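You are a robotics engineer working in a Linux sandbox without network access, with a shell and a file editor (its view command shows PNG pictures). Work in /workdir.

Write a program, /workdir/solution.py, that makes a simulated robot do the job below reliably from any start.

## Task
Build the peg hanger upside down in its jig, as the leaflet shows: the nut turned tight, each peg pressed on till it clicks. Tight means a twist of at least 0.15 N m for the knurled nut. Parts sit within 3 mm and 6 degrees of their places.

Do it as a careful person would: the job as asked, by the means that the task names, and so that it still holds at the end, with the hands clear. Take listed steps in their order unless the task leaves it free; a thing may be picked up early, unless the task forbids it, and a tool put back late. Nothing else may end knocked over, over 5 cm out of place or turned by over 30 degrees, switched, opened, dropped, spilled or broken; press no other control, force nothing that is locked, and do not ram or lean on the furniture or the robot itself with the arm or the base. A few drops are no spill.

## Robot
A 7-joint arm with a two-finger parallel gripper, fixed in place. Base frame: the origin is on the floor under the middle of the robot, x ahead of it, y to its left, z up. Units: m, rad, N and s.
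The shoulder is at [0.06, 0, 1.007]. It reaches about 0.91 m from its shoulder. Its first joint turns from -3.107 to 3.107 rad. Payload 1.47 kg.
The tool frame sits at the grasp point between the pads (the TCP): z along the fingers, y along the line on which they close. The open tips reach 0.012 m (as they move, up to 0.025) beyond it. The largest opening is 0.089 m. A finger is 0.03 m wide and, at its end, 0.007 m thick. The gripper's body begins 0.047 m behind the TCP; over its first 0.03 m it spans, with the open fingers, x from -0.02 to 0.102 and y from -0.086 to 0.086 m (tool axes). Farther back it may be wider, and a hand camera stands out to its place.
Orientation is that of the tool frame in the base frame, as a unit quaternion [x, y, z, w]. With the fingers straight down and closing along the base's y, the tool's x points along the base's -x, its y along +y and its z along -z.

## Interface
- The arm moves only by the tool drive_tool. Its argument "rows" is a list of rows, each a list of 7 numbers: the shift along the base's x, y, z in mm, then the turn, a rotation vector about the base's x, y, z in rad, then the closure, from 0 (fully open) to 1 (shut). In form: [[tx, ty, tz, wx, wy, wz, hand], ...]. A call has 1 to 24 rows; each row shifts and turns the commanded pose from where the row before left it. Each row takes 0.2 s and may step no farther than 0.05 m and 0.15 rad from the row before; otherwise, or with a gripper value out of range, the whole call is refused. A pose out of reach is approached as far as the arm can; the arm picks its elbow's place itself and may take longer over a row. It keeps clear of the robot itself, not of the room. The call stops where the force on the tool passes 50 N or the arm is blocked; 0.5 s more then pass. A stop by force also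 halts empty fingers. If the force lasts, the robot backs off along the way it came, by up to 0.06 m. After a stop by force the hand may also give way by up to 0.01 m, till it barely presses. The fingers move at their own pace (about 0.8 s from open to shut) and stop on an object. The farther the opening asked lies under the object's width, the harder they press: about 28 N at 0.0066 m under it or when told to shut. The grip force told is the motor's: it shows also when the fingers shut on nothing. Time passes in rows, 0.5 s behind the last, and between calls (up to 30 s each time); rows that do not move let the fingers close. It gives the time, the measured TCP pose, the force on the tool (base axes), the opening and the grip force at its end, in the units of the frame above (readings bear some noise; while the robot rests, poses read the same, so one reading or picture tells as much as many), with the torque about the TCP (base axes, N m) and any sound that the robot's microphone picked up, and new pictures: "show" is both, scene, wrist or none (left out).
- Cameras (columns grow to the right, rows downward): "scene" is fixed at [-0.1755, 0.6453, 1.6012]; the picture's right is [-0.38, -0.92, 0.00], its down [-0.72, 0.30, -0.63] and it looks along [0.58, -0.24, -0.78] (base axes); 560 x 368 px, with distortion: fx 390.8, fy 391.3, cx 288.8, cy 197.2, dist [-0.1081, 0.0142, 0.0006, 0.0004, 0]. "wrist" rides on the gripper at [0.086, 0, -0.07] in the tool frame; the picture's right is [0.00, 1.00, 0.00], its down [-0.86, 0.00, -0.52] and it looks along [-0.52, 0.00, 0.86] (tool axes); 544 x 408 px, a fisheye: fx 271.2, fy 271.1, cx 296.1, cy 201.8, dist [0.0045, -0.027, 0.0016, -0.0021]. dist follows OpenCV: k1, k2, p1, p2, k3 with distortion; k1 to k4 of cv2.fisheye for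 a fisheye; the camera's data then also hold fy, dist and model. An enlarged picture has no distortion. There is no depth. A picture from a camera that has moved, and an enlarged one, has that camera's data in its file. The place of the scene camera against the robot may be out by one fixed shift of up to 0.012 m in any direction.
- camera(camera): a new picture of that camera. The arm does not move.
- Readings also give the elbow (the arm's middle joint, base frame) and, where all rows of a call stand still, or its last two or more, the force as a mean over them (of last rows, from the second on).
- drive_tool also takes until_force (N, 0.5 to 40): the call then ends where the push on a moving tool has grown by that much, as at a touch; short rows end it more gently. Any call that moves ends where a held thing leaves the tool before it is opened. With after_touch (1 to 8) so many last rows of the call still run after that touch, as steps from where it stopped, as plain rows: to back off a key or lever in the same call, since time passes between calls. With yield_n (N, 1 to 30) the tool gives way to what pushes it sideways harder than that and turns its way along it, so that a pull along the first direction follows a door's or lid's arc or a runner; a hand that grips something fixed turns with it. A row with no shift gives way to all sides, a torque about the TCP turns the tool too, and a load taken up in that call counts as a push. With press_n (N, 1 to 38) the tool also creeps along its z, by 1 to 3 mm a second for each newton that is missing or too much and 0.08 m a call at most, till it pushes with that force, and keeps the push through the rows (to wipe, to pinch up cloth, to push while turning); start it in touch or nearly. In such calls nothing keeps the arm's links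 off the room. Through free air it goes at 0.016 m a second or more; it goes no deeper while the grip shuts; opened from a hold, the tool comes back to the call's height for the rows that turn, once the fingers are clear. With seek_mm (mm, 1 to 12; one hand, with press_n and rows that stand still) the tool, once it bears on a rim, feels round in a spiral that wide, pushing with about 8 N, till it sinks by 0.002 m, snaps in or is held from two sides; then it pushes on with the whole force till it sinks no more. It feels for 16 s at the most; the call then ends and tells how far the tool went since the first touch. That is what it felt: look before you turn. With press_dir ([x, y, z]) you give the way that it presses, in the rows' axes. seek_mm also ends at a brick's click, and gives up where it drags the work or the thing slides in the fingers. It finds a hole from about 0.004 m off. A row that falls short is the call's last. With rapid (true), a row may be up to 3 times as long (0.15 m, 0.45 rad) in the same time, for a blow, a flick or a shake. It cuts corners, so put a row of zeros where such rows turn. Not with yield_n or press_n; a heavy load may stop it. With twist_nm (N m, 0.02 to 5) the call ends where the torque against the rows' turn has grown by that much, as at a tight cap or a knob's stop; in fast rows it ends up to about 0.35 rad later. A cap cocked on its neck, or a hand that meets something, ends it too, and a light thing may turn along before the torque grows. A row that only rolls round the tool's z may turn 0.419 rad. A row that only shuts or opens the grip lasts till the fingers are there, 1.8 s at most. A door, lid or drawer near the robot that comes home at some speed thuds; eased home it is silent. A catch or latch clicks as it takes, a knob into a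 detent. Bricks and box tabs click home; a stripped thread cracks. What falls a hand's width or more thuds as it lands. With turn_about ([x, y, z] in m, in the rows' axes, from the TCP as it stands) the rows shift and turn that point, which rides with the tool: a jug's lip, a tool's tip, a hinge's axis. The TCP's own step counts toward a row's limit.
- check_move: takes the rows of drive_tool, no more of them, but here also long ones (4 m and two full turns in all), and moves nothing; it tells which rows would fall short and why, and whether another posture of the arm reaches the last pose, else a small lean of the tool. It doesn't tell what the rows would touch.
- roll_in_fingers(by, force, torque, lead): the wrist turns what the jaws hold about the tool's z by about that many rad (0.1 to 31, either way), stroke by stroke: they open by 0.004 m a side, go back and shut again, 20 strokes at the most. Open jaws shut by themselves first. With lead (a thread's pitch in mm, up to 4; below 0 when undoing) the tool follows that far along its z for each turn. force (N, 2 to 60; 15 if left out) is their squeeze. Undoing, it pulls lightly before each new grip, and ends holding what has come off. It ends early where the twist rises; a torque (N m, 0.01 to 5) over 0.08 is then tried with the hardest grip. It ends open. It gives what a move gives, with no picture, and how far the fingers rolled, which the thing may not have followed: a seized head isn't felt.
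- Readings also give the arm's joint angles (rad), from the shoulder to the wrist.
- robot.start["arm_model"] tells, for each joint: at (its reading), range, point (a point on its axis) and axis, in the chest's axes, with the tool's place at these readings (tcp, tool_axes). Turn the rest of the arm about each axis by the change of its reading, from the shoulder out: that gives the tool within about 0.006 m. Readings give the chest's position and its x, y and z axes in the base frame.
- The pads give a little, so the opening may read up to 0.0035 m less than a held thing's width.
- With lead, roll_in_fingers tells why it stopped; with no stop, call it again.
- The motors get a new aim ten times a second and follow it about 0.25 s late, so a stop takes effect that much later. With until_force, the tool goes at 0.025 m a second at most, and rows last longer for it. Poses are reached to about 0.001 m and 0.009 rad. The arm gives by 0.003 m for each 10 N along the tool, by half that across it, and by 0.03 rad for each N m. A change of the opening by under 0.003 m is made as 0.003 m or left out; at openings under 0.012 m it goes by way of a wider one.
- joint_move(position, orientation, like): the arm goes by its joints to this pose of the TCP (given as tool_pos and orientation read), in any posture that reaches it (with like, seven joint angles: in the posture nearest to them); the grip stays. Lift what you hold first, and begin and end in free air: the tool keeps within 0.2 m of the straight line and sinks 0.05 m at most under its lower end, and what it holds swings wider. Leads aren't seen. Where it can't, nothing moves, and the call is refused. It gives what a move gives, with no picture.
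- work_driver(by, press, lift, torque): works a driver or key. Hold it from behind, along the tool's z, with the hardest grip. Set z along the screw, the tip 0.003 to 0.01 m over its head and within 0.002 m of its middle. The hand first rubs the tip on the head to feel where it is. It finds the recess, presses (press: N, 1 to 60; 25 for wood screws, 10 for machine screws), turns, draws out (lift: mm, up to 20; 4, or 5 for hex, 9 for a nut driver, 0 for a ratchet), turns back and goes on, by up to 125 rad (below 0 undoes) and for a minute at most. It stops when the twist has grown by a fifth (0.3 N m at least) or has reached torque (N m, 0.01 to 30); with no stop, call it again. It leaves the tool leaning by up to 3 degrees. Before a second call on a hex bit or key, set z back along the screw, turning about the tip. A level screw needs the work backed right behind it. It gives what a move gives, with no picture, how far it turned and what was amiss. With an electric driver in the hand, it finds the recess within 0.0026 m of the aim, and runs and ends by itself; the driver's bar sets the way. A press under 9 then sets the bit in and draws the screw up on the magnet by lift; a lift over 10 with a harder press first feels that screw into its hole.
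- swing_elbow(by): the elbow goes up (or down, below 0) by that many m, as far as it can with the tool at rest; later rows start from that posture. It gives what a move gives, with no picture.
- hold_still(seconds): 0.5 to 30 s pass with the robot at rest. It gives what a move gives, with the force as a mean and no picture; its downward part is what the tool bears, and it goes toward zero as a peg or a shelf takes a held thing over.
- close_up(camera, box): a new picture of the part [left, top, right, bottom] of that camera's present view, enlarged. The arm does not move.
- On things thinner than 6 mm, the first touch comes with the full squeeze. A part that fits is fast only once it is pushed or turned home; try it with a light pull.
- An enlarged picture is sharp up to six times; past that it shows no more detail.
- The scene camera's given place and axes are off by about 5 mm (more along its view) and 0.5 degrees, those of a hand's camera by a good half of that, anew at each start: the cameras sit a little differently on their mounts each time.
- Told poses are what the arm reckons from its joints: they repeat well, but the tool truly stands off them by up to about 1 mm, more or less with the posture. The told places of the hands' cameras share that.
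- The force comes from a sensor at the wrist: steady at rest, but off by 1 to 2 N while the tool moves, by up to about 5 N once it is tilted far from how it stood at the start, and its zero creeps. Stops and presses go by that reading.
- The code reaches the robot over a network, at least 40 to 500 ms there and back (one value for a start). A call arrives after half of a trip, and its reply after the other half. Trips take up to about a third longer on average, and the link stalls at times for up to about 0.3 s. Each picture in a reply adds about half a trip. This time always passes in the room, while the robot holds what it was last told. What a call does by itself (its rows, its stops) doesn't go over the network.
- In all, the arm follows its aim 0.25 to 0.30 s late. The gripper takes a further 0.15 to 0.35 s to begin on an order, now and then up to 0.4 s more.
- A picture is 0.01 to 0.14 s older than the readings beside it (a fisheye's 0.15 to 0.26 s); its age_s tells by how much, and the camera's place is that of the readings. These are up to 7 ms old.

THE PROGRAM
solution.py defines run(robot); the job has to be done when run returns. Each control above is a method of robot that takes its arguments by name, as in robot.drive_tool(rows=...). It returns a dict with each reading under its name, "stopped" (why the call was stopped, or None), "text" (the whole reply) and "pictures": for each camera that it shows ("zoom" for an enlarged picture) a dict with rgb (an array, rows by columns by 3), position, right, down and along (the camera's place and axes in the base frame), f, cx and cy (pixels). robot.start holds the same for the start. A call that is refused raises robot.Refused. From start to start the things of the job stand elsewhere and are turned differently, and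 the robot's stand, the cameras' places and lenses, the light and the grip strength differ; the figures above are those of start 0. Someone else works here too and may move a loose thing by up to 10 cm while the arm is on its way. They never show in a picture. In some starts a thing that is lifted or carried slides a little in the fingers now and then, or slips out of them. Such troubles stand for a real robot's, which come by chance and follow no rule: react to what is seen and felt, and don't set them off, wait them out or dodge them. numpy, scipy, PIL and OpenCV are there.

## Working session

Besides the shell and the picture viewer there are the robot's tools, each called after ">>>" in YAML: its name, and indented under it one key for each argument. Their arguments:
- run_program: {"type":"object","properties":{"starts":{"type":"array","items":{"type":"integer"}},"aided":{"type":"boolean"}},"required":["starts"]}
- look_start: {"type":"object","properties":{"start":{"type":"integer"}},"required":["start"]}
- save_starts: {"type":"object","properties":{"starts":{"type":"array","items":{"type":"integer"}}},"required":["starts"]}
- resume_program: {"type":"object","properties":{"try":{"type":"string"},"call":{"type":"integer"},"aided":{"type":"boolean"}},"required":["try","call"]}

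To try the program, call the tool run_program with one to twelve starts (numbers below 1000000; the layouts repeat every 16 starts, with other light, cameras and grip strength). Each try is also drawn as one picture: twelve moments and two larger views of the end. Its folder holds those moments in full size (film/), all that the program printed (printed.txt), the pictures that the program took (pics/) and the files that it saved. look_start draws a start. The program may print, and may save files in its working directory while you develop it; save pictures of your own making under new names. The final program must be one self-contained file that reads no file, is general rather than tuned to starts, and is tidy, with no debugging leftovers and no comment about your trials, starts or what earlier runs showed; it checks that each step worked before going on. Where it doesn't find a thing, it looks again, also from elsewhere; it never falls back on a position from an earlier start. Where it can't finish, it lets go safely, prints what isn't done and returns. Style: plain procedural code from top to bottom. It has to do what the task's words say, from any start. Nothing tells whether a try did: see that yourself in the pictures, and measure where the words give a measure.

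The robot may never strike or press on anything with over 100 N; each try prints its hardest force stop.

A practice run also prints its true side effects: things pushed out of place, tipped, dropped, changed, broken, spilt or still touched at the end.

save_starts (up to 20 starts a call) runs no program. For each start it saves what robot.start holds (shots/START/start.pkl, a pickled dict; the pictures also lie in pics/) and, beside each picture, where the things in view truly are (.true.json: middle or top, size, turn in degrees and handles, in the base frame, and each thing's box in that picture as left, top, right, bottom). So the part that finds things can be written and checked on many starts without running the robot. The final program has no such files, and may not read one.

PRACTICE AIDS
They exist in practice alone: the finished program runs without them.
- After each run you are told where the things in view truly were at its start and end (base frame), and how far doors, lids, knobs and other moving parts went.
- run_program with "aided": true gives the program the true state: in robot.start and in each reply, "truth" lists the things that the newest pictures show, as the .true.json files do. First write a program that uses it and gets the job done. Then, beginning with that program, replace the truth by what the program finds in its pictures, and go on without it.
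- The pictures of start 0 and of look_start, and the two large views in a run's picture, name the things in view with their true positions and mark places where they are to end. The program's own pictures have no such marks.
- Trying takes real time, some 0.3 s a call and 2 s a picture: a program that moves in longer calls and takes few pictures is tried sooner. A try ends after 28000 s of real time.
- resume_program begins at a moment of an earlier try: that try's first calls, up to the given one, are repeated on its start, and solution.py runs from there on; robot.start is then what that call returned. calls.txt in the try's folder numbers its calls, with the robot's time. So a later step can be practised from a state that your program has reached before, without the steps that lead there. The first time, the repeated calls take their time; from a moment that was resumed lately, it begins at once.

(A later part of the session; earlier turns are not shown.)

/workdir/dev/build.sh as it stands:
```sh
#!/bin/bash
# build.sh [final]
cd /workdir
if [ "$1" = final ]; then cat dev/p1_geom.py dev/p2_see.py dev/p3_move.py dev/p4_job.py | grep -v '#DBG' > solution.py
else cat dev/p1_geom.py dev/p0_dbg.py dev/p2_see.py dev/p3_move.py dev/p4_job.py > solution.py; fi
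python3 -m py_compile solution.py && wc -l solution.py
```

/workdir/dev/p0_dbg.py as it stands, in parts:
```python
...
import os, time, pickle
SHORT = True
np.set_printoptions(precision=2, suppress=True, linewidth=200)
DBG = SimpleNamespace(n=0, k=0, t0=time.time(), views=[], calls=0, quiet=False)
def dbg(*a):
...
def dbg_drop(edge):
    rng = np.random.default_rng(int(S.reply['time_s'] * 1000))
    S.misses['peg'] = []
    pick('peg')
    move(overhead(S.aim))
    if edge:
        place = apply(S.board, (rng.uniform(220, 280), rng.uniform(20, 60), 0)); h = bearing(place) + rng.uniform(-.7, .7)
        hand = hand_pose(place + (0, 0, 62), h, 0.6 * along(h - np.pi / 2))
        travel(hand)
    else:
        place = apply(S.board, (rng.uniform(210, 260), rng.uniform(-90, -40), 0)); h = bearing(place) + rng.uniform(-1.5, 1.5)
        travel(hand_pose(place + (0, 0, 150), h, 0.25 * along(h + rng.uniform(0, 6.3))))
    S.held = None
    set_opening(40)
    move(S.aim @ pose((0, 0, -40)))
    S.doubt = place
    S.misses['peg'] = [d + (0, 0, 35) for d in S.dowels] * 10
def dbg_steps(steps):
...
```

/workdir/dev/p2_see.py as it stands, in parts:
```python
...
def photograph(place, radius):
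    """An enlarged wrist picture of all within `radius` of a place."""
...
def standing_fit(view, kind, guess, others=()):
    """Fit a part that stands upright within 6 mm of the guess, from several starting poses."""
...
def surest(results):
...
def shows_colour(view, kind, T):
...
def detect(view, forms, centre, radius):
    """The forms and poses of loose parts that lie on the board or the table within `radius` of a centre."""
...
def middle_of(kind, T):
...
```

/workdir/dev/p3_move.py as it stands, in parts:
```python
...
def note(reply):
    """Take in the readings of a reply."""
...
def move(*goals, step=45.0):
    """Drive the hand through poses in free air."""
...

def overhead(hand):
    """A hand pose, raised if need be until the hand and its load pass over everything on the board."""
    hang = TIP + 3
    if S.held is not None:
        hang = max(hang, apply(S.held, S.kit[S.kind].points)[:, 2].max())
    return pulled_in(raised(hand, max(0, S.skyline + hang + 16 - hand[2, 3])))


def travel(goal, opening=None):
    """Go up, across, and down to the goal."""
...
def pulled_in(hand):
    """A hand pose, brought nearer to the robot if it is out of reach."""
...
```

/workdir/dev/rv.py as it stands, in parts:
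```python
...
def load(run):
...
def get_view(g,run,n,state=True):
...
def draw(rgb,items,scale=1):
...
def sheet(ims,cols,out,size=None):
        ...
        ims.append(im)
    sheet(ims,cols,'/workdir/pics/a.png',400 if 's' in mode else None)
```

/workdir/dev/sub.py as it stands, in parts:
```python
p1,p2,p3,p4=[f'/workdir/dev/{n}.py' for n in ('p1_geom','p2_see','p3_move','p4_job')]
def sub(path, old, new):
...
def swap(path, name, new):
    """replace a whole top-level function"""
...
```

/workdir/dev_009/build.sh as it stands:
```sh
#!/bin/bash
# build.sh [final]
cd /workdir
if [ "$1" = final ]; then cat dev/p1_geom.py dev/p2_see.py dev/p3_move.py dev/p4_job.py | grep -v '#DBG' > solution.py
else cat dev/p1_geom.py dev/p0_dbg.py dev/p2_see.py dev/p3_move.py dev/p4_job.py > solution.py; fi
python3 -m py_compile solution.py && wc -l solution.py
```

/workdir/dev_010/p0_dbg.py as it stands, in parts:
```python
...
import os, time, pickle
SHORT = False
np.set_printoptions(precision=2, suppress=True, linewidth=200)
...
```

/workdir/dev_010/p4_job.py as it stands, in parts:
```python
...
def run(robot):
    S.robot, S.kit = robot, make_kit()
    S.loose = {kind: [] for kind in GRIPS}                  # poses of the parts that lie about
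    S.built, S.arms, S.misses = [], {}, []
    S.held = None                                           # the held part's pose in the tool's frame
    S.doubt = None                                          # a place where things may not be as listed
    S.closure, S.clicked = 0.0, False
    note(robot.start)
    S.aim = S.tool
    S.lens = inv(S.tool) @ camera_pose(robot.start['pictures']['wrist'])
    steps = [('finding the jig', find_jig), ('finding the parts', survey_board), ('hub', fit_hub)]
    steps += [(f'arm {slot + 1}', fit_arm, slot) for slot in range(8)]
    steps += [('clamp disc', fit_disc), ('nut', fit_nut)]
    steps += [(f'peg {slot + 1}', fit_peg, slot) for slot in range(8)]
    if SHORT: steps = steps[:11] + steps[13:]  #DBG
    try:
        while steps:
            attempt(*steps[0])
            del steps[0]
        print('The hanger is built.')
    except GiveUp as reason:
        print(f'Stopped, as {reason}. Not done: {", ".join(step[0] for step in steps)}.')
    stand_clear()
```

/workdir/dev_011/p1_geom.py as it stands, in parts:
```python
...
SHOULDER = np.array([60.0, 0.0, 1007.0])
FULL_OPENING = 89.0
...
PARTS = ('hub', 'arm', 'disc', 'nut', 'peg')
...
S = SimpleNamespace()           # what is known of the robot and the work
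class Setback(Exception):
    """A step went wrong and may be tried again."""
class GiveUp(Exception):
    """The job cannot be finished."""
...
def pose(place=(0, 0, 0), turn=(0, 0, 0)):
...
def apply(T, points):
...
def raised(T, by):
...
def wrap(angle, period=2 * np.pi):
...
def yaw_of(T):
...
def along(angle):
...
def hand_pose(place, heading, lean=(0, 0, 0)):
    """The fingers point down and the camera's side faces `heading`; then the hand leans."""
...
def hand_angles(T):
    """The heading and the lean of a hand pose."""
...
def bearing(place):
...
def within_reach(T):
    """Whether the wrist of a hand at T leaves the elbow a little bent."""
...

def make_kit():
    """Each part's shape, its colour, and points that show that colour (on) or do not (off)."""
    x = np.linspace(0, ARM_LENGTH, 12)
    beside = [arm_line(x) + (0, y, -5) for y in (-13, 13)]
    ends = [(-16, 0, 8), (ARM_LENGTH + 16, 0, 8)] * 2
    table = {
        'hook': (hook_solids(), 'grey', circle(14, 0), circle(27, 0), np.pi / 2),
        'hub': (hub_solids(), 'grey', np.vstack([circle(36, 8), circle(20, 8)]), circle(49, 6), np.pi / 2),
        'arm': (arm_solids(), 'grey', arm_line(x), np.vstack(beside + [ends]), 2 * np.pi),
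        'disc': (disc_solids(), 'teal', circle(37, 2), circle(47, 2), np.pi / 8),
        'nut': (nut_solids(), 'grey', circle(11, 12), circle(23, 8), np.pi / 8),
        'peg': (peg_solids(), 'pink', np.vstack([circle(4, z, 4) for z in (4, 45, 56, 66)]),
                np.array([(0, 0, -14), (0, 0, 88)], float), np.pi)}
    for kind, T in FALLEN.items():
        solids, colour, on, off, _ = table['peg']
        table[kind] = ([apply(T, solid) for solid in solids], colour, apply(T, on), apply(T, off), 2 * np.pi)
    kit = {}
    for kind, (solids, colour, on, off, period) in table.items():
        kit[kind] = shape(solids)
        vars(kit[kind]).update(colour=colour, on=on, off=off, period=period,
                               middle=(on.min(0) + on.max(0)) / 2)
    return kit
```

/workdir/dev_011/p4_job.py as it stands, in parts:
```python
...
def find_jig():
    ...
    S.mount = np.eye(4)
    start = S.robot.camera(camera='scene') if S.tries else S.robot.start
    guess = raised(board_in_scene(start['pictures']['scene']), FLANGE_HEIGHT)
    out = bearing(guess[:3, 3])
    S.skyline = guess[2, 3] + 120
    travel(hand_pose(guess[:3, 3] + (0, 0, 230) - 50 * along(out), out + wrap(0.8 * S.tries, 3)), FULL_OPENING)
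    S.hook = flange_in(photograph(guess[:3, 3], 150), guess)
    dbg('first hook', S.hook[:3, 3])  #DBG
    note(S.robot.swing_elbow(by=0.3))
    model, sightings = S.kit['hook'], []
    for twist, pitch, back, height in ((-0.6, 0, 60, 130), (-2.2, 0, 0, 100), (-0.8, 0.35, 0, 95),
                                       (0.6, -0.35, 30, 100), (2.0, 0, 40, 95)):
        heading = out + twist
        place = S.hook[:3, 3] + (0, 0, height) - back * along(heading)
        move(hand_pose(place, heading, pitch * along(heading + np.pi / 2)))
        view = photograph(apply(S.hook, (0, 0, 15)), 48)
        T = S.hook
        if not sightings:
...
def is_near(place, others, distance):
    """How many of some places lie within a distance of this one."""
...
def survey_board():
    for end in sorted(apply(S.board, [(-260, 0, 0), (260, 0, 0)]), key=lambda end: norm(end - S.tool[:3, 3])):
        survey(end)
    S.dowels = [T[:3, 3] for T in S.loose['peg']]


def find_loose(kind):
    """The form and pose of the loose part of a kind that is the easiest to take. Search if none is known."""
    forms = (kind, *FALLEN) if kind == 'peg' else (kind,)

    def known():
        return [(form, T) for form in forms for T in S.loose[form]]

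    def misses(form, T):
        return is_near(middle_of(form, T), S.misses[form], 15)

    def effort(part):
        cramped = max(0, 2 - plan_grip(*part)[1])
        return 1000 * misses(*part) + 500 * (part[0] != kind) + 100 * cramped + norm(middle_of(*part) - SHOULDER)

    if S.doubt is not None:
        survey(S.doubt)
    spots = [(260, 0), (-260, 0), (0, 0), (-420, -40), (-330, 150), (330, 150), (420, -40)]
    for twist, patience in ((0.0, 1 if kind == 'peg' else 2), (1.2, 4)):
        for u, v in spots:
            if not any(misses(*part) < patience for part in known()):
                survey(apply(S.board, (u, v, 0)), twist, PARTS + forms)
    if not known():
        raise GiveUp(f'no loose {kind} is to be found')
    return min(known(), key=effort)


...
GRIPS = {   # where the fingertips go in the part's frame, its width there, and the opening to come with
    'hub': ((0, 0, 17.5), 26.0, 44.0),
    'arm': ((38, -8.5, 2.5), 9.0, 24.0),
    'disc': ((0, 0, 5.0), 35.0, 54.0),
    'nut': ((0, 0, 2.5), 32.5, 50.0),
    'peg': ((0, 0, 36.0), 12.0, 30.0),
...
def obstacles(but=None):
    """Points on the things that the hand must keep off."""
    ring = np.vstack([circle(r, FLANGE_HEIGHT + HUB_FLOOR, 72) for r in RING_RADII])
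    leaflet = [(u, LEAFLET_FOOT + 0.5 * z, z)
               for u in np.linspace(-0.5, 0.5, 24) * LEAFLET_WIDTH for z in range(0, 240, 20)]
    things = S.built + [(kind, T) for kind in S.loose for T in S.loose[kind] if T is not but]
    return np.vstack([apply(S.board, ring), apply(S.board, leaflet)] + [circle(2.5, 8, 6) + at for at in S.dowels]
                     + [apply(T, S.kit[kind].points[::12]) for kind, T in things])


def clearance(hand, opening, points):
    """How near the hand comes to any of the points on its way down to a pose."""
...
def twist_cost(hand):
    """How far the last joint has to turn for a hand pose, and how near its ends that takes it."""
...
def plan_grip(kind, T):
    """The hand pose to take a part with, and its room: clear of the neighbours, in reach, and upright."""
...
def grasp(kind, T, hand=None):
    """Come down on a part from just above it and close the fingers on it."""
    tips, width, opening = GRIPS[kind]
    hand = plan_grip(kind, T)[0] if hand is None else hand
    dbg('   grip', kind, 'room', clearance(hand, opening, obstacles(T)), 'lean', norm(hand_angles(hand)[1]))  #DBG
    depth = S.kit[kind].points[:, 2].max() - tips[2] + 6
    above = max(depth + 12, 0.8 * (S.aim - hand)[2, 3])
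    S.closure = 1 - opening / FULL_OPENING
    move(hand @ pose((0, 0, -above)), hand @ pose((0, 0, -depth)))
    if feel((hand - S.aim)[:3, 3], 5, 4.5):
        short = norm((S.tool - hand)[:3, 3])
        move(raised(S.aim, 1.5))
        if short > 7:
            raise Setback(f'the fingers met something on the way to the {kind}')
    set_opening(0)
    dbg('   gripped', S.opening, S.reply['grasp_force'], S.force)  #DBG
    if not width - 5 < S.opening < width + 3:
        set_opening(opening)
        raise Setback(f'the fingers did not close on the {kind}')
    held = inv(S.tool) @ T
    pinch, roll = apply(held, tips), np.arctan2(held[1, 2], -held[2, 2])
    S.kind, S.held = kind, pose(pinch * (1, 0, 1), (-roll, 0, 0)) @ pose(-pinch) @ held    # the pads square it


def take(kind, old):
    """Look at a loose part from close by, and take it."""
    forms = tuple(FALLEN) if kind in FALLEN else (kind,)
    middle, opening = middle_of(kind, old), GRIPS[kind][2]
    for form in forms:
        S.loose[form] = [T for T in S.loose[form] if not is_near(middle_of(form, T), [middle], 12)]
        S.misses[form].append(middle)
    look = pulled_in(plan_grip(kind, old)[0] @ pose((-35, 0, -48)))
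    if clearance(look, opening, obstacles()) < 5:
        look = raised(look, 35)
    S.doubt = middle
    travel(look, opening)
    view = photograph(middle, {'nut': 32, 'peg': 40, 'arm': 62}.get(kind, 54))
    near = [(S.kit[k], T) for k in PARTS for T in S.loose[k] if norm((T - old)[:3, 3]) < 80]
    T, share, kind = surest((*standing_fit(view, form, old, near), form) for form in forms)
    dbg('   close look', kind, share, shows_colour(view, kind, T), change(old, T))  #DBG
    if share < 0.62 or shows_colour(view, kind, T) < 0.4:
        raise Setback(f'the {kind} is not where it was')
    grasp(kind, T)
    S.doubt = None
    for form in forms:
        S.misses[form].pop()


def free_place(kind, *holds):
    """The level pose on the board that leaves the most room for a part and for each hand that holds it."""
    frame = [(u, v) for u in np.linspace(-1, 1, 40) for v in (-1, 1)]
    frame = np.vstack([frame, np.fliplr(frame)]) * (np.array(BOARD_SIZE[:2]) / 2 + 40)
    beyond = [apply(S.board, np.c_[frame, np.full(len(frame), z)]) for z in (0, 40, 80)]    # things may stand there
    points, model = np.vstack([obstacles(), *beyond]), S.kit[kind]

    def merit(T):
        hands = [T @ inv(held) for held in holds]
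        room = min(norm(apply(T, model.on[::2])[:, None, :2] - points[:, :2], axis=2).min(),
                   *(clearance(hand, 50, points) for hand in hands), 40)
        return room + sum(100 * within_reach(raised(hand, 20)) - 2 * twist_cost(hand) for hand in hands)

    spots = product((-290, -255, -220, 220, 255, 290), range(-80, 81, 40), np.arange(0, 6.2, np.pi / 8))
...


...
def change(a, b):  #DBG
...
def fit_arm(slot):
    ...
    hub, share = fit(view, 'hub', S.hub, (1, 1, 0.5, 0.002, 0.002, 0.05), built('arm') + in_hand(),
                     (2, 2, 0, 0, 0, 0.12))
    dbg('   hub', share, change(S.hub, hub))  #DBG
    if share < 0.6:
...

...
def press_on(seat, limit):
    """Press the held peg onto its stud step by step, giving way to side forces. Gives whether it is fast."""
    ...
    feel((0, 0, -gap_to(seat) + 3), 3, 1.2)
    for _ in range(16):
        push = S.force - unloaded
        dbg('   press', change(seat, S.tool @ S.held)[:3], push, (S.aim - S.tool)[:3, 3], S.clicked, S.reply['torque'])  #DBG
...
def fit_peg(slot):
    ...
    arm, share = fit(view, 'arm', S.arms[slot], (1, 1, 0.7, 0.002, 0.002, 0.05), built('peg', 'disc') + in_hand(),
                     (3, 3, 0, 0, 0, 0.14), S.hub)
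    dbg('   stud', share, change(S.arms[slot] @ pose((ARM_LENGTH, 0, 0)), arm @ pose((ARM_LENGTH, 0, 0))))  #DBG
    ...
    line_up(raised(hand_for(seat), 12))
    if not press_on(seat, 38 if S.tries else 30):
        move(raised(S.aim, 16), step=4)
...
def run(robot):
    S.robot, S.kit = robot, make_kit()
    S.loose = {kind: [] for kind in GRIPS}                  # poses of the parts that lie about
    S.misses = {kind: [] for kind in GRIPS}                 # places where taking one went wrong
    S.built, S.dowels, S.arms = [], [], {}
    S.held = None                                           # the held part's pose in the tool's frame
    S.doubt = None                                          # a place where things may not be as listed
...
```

```bash
cd /workdir && cat > /tmp/e2.py <<'EOF'
import sys; sys.path.insert(0,'/workdir/dev')
from sub import *
swap(p4, 'survey', '''
def survey(place, twist=0.0, fallen=False):
    """Look down on the board round a place and bring the list of loose parts there up to date."""
    centre = np.r_[place[:2], S.board[2, 3]]
    out = bearing(centre)
    heading = out + wrap(yaw_of(S.board) + twist - out, np.pi)
    move(overhead(S.aim))
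    travel(pulled_in(hand_pose(centre + (0, 0, 240) - 25 * along(heading), heading)), FULL_OPENING)
    raise_elbow()
    view = photograph(centre, 185)
    found = [part for kind in PARTS for part in detect(view, forms_of(kind) if fallen else (kind,), centre, 170)]
    seen = [middle_of(*part) for part in found]
    S.loose = found + [part for part in S.loose
                       if not is_near(middle_of(*part), [centre], 130) and not is_near(middle_of(*part), seen, 15)]
    dbg('survey', [(f, *np.round(middle_of(f, T)[:2]).tolist(), round(np.degrees(yaw_of(T)))) for f, T in found])  #DBG
    S.doubt = None
''')
sub(p4, "    S.dowels = [T[:3, 3] for T in S.loose['peg']]", "    S.dowels = [T[:3, 3] for form, T in S.loose if form == 'peg']")
swap(p4, 'find_loose', '''
def find_loose(kind):
    """The form and pose of the loose part of a kind that is the easiest to take. Search if none is known."""
    def known():
        return [part for part in S.loose if part[0] in forms_of(kind)]

    def misses(part):
        return is_near(middle_of(*part), S.misses, 15)

    def effort(part):
        cramped = max(0, 2 - plan_grip(*part)[1])
        return 1000 * misses(part) + 1500 * (part[0] != kind) + 100 * cramped + norm(middle_of(*part) - SHOULDER)

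    if S.doubt is not None:
        survey(S.doubt, fallen=kind == 'peg')
    spots = [(260, 0), (-260, 0), (0, 0), (-420, -40), (-330, 150), (330, 150), (420, -40)]
    for twist, patience in ((0.0, 2), (1.2, 4)):
        for u, v in spots:
            if not any(misses(part) < patience for part in known()):
                survey(apply(S.board, (u, v, 0)), twist, fallen=kind == 'peg')
    if not known():
        raise GiveUp(f'no loose {kind} is to be found')
    return min(known(), key=effort)
''')
sub(p4, "    things = S.built + [(kind, T) for kind in S.loose for T in S.loose[kind] if T is not but]",
        "    things = S.built + [(kind, T) for kind, T in S.loose if T is not but]")
swap(p4, 'take', '''
def take(kind, old):
    """Look at a loose part from close by, and take it."""
    middle, opening = middle_of(kind, old), GRIPS[kind][2]
    S.loose = [part for part in S.loose if part[1] is not old]
    S.misses.append(middle)
    S.doubt = middle
    look = pulled_in(plan_grip(kind, old)[0] @ pose((-35, 0, -48)))
    if clearance(look, opening, obstacles()) < 5:
        look = raised(look, 35)
    travel(look, opening)
    view = photograph(middle, {'nut': 32, 'peg': 40, 'arm': 62}.get(kind, 54))
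    near = [(S.kit[form], T) for form, T in S.loose if form in PARTS and norm((T - old)[:3, 3]) < 80]
    T, share, kind = surest((*standing_fit(view, form, old, near), form)
                            for form in (FALLEN if kind in FALLEN else [kind]))
    dbg('   close look', kind, share, shows_colour(view, kind, T), change(old, T))  #DBG
    if share < 0.62 or shows_colour(view, kind, T) < 0.4:
        raise Setback(f'the {kind} is not where it was')
    grasp(kind, T)
    S.misses.pop()
    S.doubt = None
''')
sub(p4, """    S.loose = {kind: [] for kind in GRIPS}                  # poses of the parts that lie about
    S.misses = {kind: [] for kind in GRIPS}                 # places where taking one went wrong
    S.built, S.dowels, S.arms = [], [], {}
""", """    S.loose, S.built = [], []                               # each part as its form and its pose
    S.misses = []                                           # places where taking a part went wrong
    S.dowels, S.arms = [], {}
""")
sub(p4, """    note(S.robot.swing_elbow(by=0.3))
    model""", """    raise_elbow()
    model""")
sub(p3, '''def overhead(hand):''', '''def raise_elbow():
    """Bring the elbow to the top if it stands out to one side."""
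    if abs(S.swivel) > 0.6 or not S.built:
        note(S.robot.swing_elbow(by=0.3))


def overhead(hand):''')
sub(p1, '''def make_kit():''', '''def forms_of(kind):
    return (kind, *FALLEN) if kind == 'peg' else (kind,)


def make_kit():''')
sub(p4, "        return room + sum(100 * within_reach(raised(hand, 20)) - 2 * twist_cost(hand) for hand in hands)\n",
"        return room + sum(100 * within_reach(hand @ pose((0, 0, -60))) - 2 * twist_cost(hand)\n"
"                          - 70 * abs(hand[:3, 2] @ along(bearing(hand[:3, 3]))) for hand in hands)\n")
sub(p4, '''    """The level pose on the board that leaves the most room for a part and for each hand that holds it."""''',
'''    """The level pose on the board that leaves the most room for a part and for each hand that holds it.
    A hand that leans is to lean sideways, which is easiest on the arm."""''')
sub(p4, """    hand = plan_grip(kind, T)[0] if hand is None else hand
    dbg('   grip', kind, 'room', clearance(hand, opening, obstacles(T)), 'lean', norm(hand_angles(hand)[1]))  #DBG
    depth = S.kit[kind].points[:, 2].max() - tips[2] + 6
""", """    hand = plan_grip(kind, T)[0] if hand is None else hand
    dbg('   grip', kind, 'room', clearance(hand, opening, obstacles(T)), 'lean', norm(hand_angles(hand)[1]))  #DBG
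    depth = S.kit[kind].points[:, 2].max() - tips[2] + 6
    while depth < 80 and clearance(hand @ pose((0, 0, -depth)), opening, obstacles(T)) < 1:
        depth += 10
""")
sub(p4, "    for _ in range(16):\n        push", "    for _ in range(22):\n        push")
sub(p4, "press_on(seat, 38 if S.tries else 30)", "press_on(seat, 40 if S.tries else 34)")
sub(p4, """                     (3, 3, 0, 0, 0, 0.14), S.hub)""", """                     (3 + 2 * S.tries, 3 + 2 * S.tries, 0, 0, 0, 0.14), S.hub)""")
sub(p4, """                     (2, 2, 0, 0, 0, 0.12))
    dbg('   hub'""", """                     (2 + S.tries, 2 + S.tries, 0, 0, 0, 0.12))
    dbg('   hub'""")
s=open('/workdir/dev/p0_dbg.py').read()
s=s.replace("    S.misses['peg'] = []\n","    S.misses = []\n").replace("S.misses['peg'] = [d + (0, 0, 35) for d in S.dowels] * 10","pass").replace("SHORT = True","SHORT = False")
open('/workdir/dev/p0_dbg.py','w').write(s)
EOF
python3 /tmp/e2.py && dev/build.sh && grep -h "grip .*room" runs/010_*/log.txt | awk '{for(i=1;i<=NF;i++) if($i=="room") print $(i-1), $(i+1)}' | sort -k1,1 -k2,2n | awk '{if(n[$1]++<6) print}'
```

```text
1337 solution.py
arm 2.68
arm 2.77
arm 2.81
arm 3.02
arm 3.03
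arm 3.05
disc 37.79
disc 38.62
disc 39.2
disc 39.37
disc 39.41
disc 39.97
hub 9.11
hub 9.12
hub 9.27
hub 9.41
hub 9.47
hub 9.56
nut 8.61
nut 8.74
nut 9.02
nut 9.02
nut 9.1
nut 9.29
peg 1.62
peg 19.34
peg 19.37
peg 19.67
peg 19.83
peg 19.88
```

```bash
cd /workdir && cat > /tmp/e3.py <<'EOF'
import sys; sys.path.insert(0,'/workdir/dev')
from sub import *
sub(p4, """    raise_elbow()
    model""", """    note(S.robot.swing_elbow(by=0.3))
    model""")
sub(p4, """    raise_elbow()
    view""", """    if abs(S.swivel) > 0.6:
        note(S.robot.swing_elbow(by=0.3))
    view""")
sub(p3, '''def raise_elbow():
    """Bring the elbow to the top if it stands out to one side."""
    if abs(S.swivel) > 0.6 or not S.built:
        note(S.robot.swing_elbow(by=0.3))


''', '')
EOF
python3 /tmp/e3.py && dev/build.sh && cat > dev/t_s.py <<'EOF'
import sys; sys.path.insert(0,'/workdir/dev')
from rv import *
ims=[]
g=load(None); S=g['S']; log=[]
g['dbg']=lambda *a: log.append(a)
for arg in sys.argv[1:]:
    run,ns=arg.split(':')
    for n in map(int,ns.split(',')):
        v=get_view(g,run,n)
        C=v.camera; c=C[:3,3]+C[:3,2]*(S.board[2,3]-C[2,3])/C[2,2]
        items=[]; t=time.time(); log.clear()
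        F=g['detect'](v,g['forms_of']('peg'),c,170)
        sh={tuple(np.round(a[2],3)):a[4] for a in log}
        print(run,n,[(f[4:].replace('on its ',''),round(float(sh[tuple(np.round(g['middle_of'](f,T),3))]),2)) for f,T in F],round(time.time()-t,1))
        for kind,T in F:
            p,_=g['outline'](v,S.kit[kind],T,()); items.append((g['pixels'](v,g['apply'](T,p)),[kind=='peg']*len(p)))
        ims.append(draw(v.raw,items))
sheet(ims,3,'/workdir/pics/a.png')
EOF
for r in runs/011_*; do echo $r $(grep -E "survey peg" $r/log.txt | sed 's/.*|v\([0-9]*\)\].*/\1/' | uniq | tr '\n' ' '); done
```

```text
1332 solution.py
runs/011_start32 7 31 33 34
runs/011_start33 7 10 35 36 38 43 44 46
runs/011_start34 7 31 32
runs/011_start35 7 32 34 35 37 42 43 45 46 51 52 54 55 60 61 63 64 69 70 72 73 78 79 81 82 87 88 90
runs/011_start36 7 31 33 34
runs/011_start37 7 31 32 34 39 40 42 43 47 51 55 59 63
runs/011_start39 7 31 32 34 35 37 42 43 45 47 48 53 54 56
runs/011_start41 7 31 32 34 39 40 42 43 48 49 51
runs/011_start42 7 31 33 34 36 37 39 41 42 43 45 50 51 54 55
runs/011_start44 7 31 32 34 36 37 43 47 48 50 51 52 54 59 61 62
runs/011_start45 7 33 34 36 40 42 43 45 46 48 52 54 55 57 61 63 64 66 70 72 73 75 79 81 82 84 88
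runs/011_start46 7 31 32 34 35 41 43 44 50 52 53 55 56 62 64 65 71 73 74 80
```

```bash
cd /workdir && python3 dev/t_s.py 011_start35:32,34,35,42,45 011_start45:40,42,43,45 011_start46:31,32,34
```

```text
011_start35 32 [('', 0.92), ('', 0.91), ('face', 0.9), ('', 0.83), ('', 0.83), ('', 0.71)] 13.3
011_start35 34 [('', 0.97), ('face', 0.9), ('', 0.89), ('', 0.86), ('', 0.78), ('', 0.76)] 14.2
011_start35 35 [('', 0.89), ('', 0.84), ('', 0.8), ('face', 0.73)] 8.9
011_start35 42 [('', 0.83), ('edge', 0.77)] 4.9
011_start35 45 [('', 0.82), ('edge', 0.78)] 4.7
011_start45 40 [('', 0.94), ('edge', 0.88), ('', 0.87), ('edge', 0.79), ('', 0.73), ('', 0.7)] 13.7
011_start45 42 [('', 0.99), ('', 0.96), ('', 0.72)] 5.3
011_start45 43 [('', 0.82), ('', 0.81), ('', 0.78)] 7.1
011_start45 45 [('', 1.0), ('', 0.91), ('', 0.84)] 5.6
011_start46 31 [('', 0.95), ('', 0.88), ('', 0.87)] 7.0
011_start46 32 [('', 0.83), ('', 0.82), ('', 0.77), ('edge', 0.69)] 8.8
011_start46 34 [('', 0.94), ('', 0.82), ('edge', 0.76)] 6.7
```

View /workdir/pics/a.png

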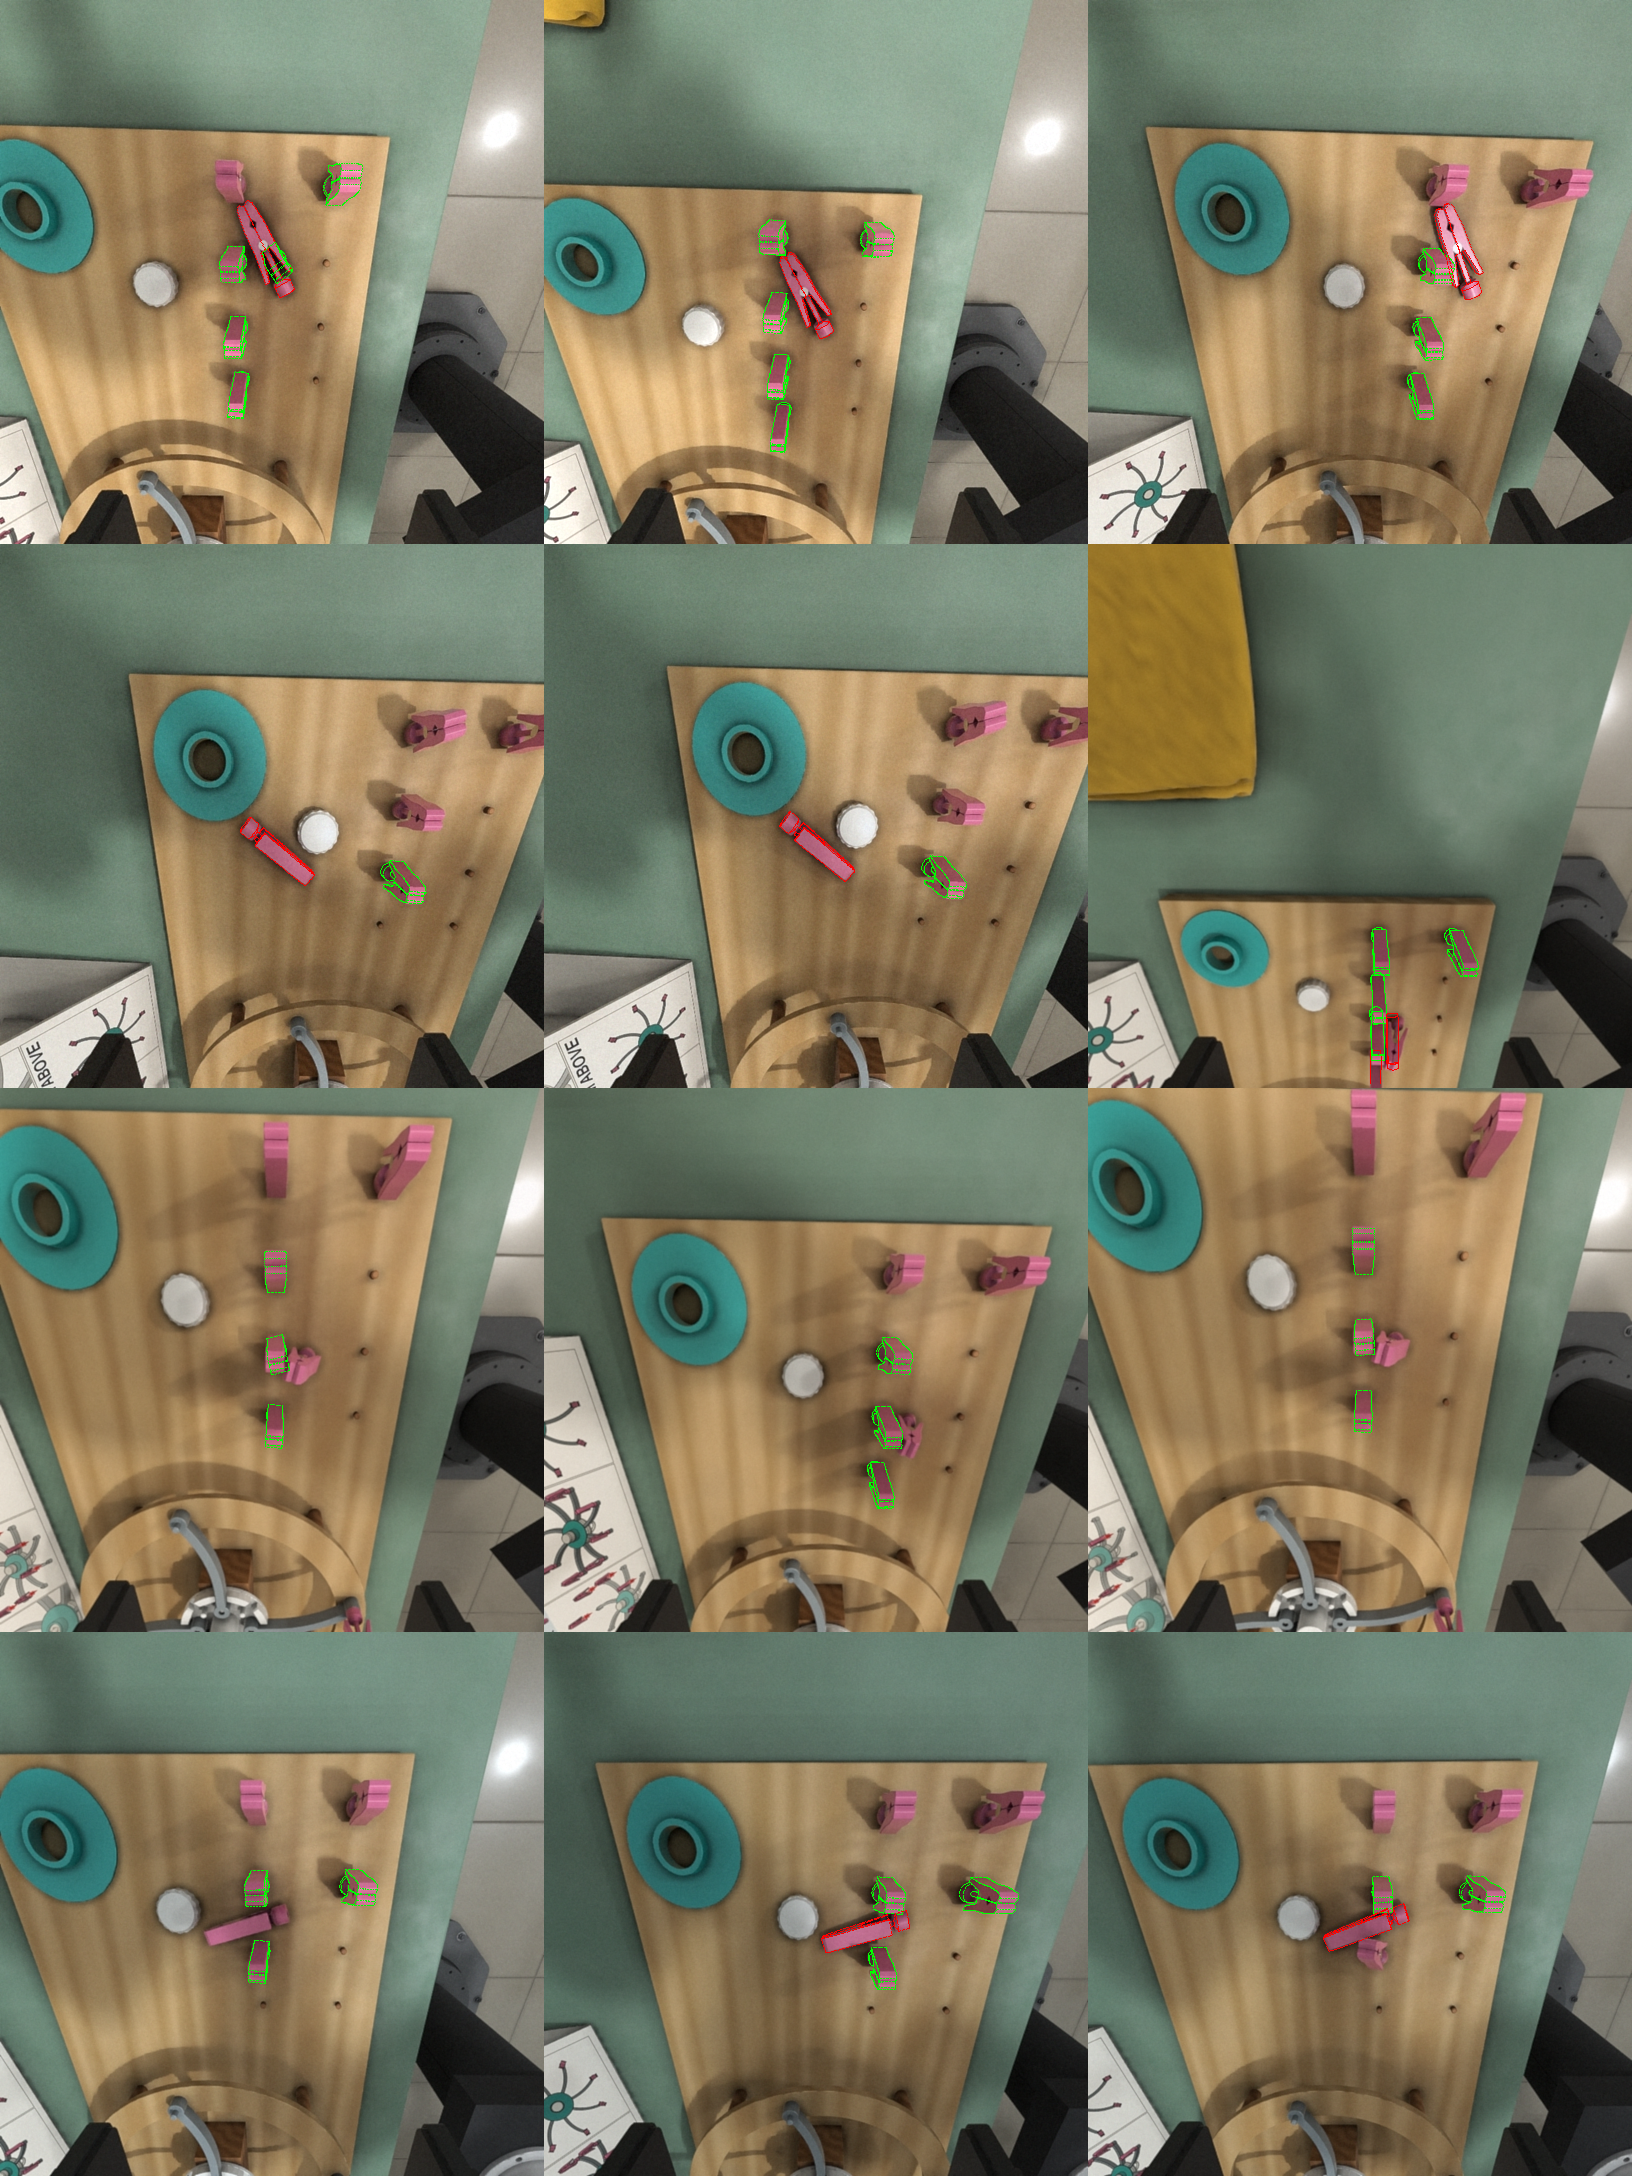

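```bash
cd /workdir && cat > /tmp/t1.py <<'EOF'
import sys; sys.path.insert(0,'/workdir/dev')
from rv import *
g=load(None); S=g['S']; log=[]
g['dbg']=lambda *a: log.append(a)
for run,n in (('011_start35',32),('011_start35',35),('011_start46',31)):
    v=get_view(g,run,n)
    C=v.camera; c=C[:3,3]+C[:3,2]*(S.board[2,3]-C[2,3])/C[2,2]
    print(run,n,'centre',g['apply'](np.linalg.inv(S.board),c).round(),'eye',g['apply'](np.linalg.inv(S.board),C[:3,3]).round(), 'doubt', None if S.doubt is None else g['apply'](np.linalg.inv(S.board),S.doubt).round())
    log.clear(); F=g['detect'](v,g['forms_of']('peg'),c,170)
    for a in log: print('  ',a[1],g['apply'](np.linalg.inv(S.board),a[2]).round(),round(a[3]),round(a[4],2),round(a[5],2))
EOF
python3 /tmp/t1.py
```

```text
011_start35 32 centre [134. -83.   0.] eye [320. -79. 313.] doubt [259. -82.   0.]
   peg [ 340. -123.   35.] 137 0.92 0.74
   peg [190. -52.  35.] 131 0.91 0.88
   peg on its face [299. -75.   6.] -15 0.9 0.88
   peg [291. -53.  35.] 136 0.83 0.75
   peg [292. -84.  35.] -9 0.83 0.62
   peg on its edge [301. -78.  10.] -10 0.8 0.81
   peg [328. -59.  35.] 170 0.72 0.4
   peg [239. -52.  35.] 135 0.71 0.88
   peg [317. -75.  35.] 81 0.69 0.49
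   peg on its edge [315. -71.  10.] 170 0.67 0.75
   peg [203. -53.  35.] 121 0.65 0.68
   peg on its face [318. -63.   6.] 164 0.59 0.75
   peg on its edge [178. -49.  10.] 131 0.59 0.38
   peg on its edge [318. -50.  10.] 139 0.55 0.75
   peg on its edge [322. -48.  10.] -46 0.54 0.94
   peg on its edge [192. -50.  10.] 133 0.54 0.86
   peg on its edge [276. -65.  10.] 99 0.5 0.32
   peg on its face [189. -46.   6.] 137 0.5 0.88
   peg on its face [331. -49.   6.] 128 0.49 0.02
   peg on its edge [284. -49.  10.] -57 0.48 0.33
   peg on its face [310. -51.   6.] -53 0.48 0.81
   peg on its face [276. -75.   6.] 105 0.48 -0.12
   peg on its face [258. -48.   6.] -48 0.47 0.75
   peg on its edge [215. -50.  10.] -44 0.47 0.88
   peg on its edge [315. -94.  10.] -86 0.47 0.27
   peg on its edge [258. -49.  10.] 138 0.45 1.0
   peg on its face [243. -44.   6.] -39 0.45 -0.04
   peg on its edge [ 333. -105.   10.] -106 0.42 0.37
   peg on its face [215. -49.   6.] -35 0.41 0.77
   peg on its face [284. -58.   6.] 133 0.41 0.14
   peg on its edge [255. -66.  10.] 91 0.37 0.8
   peg on its face [190. -41.   6.] -36 0.37 0.31
   peg on its face [245. -62.   6.] -85 0.36 0.3
   peg on its face [ 302. -102.    6.] -81 0.33 0.08
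   peg on its face [ 325. -101.    6.] -112 0.31 0.68
011_start35 35 centre [135.  -2.   0.] eye [320.   0. 313.] doubt None
   peg [291. -53.  35.] 136 0.89 0.74
   peg [190. -52.  35.] 138 0.84 0.88
   peg [240. -53.  35.] 138 0.8 0.88
   peg on its face [299. -76.   6.] -16 0.73 0.88
   peg [309. -54.  35.] 18 0.63 0.54
   peg on its edge [212. -52.  10.] 145 0.6 0.6
   peg on its edge [312. -60.  10.] -32 0.55 0.9
   peg on its edge [301. -74.  10.] -4 0.53 0.72
   peg on its face [310. -59.   6.] -30 0.51 0.87
   peg on its edge [194. -65.  10.] -45 0.51 0.73
   peg on its edge [260. -53.  10.] 146 0.5 0.8
   peg [284. -73.  35.] 86 0.5 0.77
   peg on its edge [324. -54.  10.] 113 0.48 0.2
   peg on its face [320. -57.   6.] 118 0.47 0.61
   peg on its edge [193. -65.  10.] -45 0.46 0.7
   peg on its edge [281. -55.  10.] -59 0.45 0.82
   peg on its face [190. -61.   6.] 126 0.44 0.92
   peg on its face [249. -74.   6.] -61 0.44 0.45
   peg on its face [285. -60.   6.] 134 0.43 -0.01
   peg on its face [251. -59.   6.] -34 0.43 0.41
   peg on its face [262. -72.   6.] 106 0.42 0.46
   peg on its face [202. -54.   6.] -39 0.42 0.26
   peg on its edge [264. -73.  10.] -62 0.4 0.41
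   peg on its edge [251. -71.  10.] -64 0.4 0.4
011_start46 31 centre [127. -61.   0.] eye [314. -66. 306.] doubt [255. -61.   0.]
   peg [239. -47.  35.] 85 0.95 0.88
   peg [ 289. -117.   35.] 86 0.88 0.71
   peg [289. -48.  35.] 90 0.87 0.75
   peg [266. -50.  35.] 84 0.69 0.52
   peg [269. -66.  35.] 87 0.59 0.36
   peg on its edge [251. -47.  10.] 87 0.57 0.85
   peg on its face [248. -45.   6.] -94 0.47 1.0
   peg on its face [241. -53.   6.] -120 0.44 0.38
   peg on its edge [273. -19.  10.] -141 0.43 0.41
   peg on its face [266. -49.   6.] 94 0.41 0.78
   peg on its edge [240. -22.  10.] 132 0.41 0.44
   peg on its edge [248. -48.  10.] -101 0.4 0.75
   peg on its edge [282. -92.  10.] -157 0.38 0.55
   peg on its face [272. -32.   6.] 54 0.35 0.75
   peg on its face [242. -25.   6.] 140 0.34 0.5
   peg [265. -18.  35.] 176 0.33 0.69
   peg on its face [ 282. -101.    6.] 33 0.29 0.02
```

```bash
cd /workdir && sed -i 's/C=v.camera; c=C\[:3,3\]+C\[:3,2\]\*(S.board\[2,3\]-C\[2,3\])\/C\[2,2\]/c=g["apply"](v.tool,(25,0,0)); c[2]=S.board[2,3]/' dev/t_s.py && python3 dev/t_s.py 011_start35:32,34,35 011_start45:40,42,43 011_start46:31,32,34 011_start44:34,47,59
```

```text
011_start35 32 [('', 0.92), ('face', 0.91), ('', 0.9), ('', 0.83), ('', 0.71)] 14.5
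011_start35 34 [('', 0.97), ('', 0.9), ('face', 0.88), ('', 0.86), ('', 0.77), ('', 0.74)] 14.4
011_start35 35 [('', 0.95), ('', 0.94), ('', 0.89), ('', 0.83), ('', 0.79), ('face', 0.69)] 12.5
011_start45 40 [('', 0.92), ('', 0.87), ('edge', 0.76), ('', 0.73), ('', 0.66)] 13.0
011_start45 42 [('', 0.99), ('', 0.99), ('', 0.96), ('', 0.93), ('', 0.68)] 7.6
011_start45 43 [('', 0.92), ('', 0.87), ('', 0.83), ('', 0.82), ('', 0.77)] 10.8
011_start46 31 [('', 0.96), ('', 0.95), ('', 0.94), ('', 0.88), ('', 0.87)] 11.2
011_start46 32 [('', 0.94), ('', 0.94), ('', 0.84), ('', 0.82), ('', 0.78), ('edge', 0.69)] 12.5
011_start46 34 [('', 0.95), ('', 0.9), ('', 0.9), ('', 0.82), ('edge', 0.76)] 9.7
011_start44 34 [('', 0.96), ('', 0.95), ('', 0.87), ('', 0.85), ('face', 0.78), ('', 0.75)] 10.9
011_start44 47 [('', 0.99), ('', 0.93), ('', 0.91), ('', 0.9), ('face', 0.83)] 9.0
011_start44 59 [('', 0.86), ('', 0.83), ('face', 0.74), ('face', 0.71), ('', 0.63)] 8.1
```

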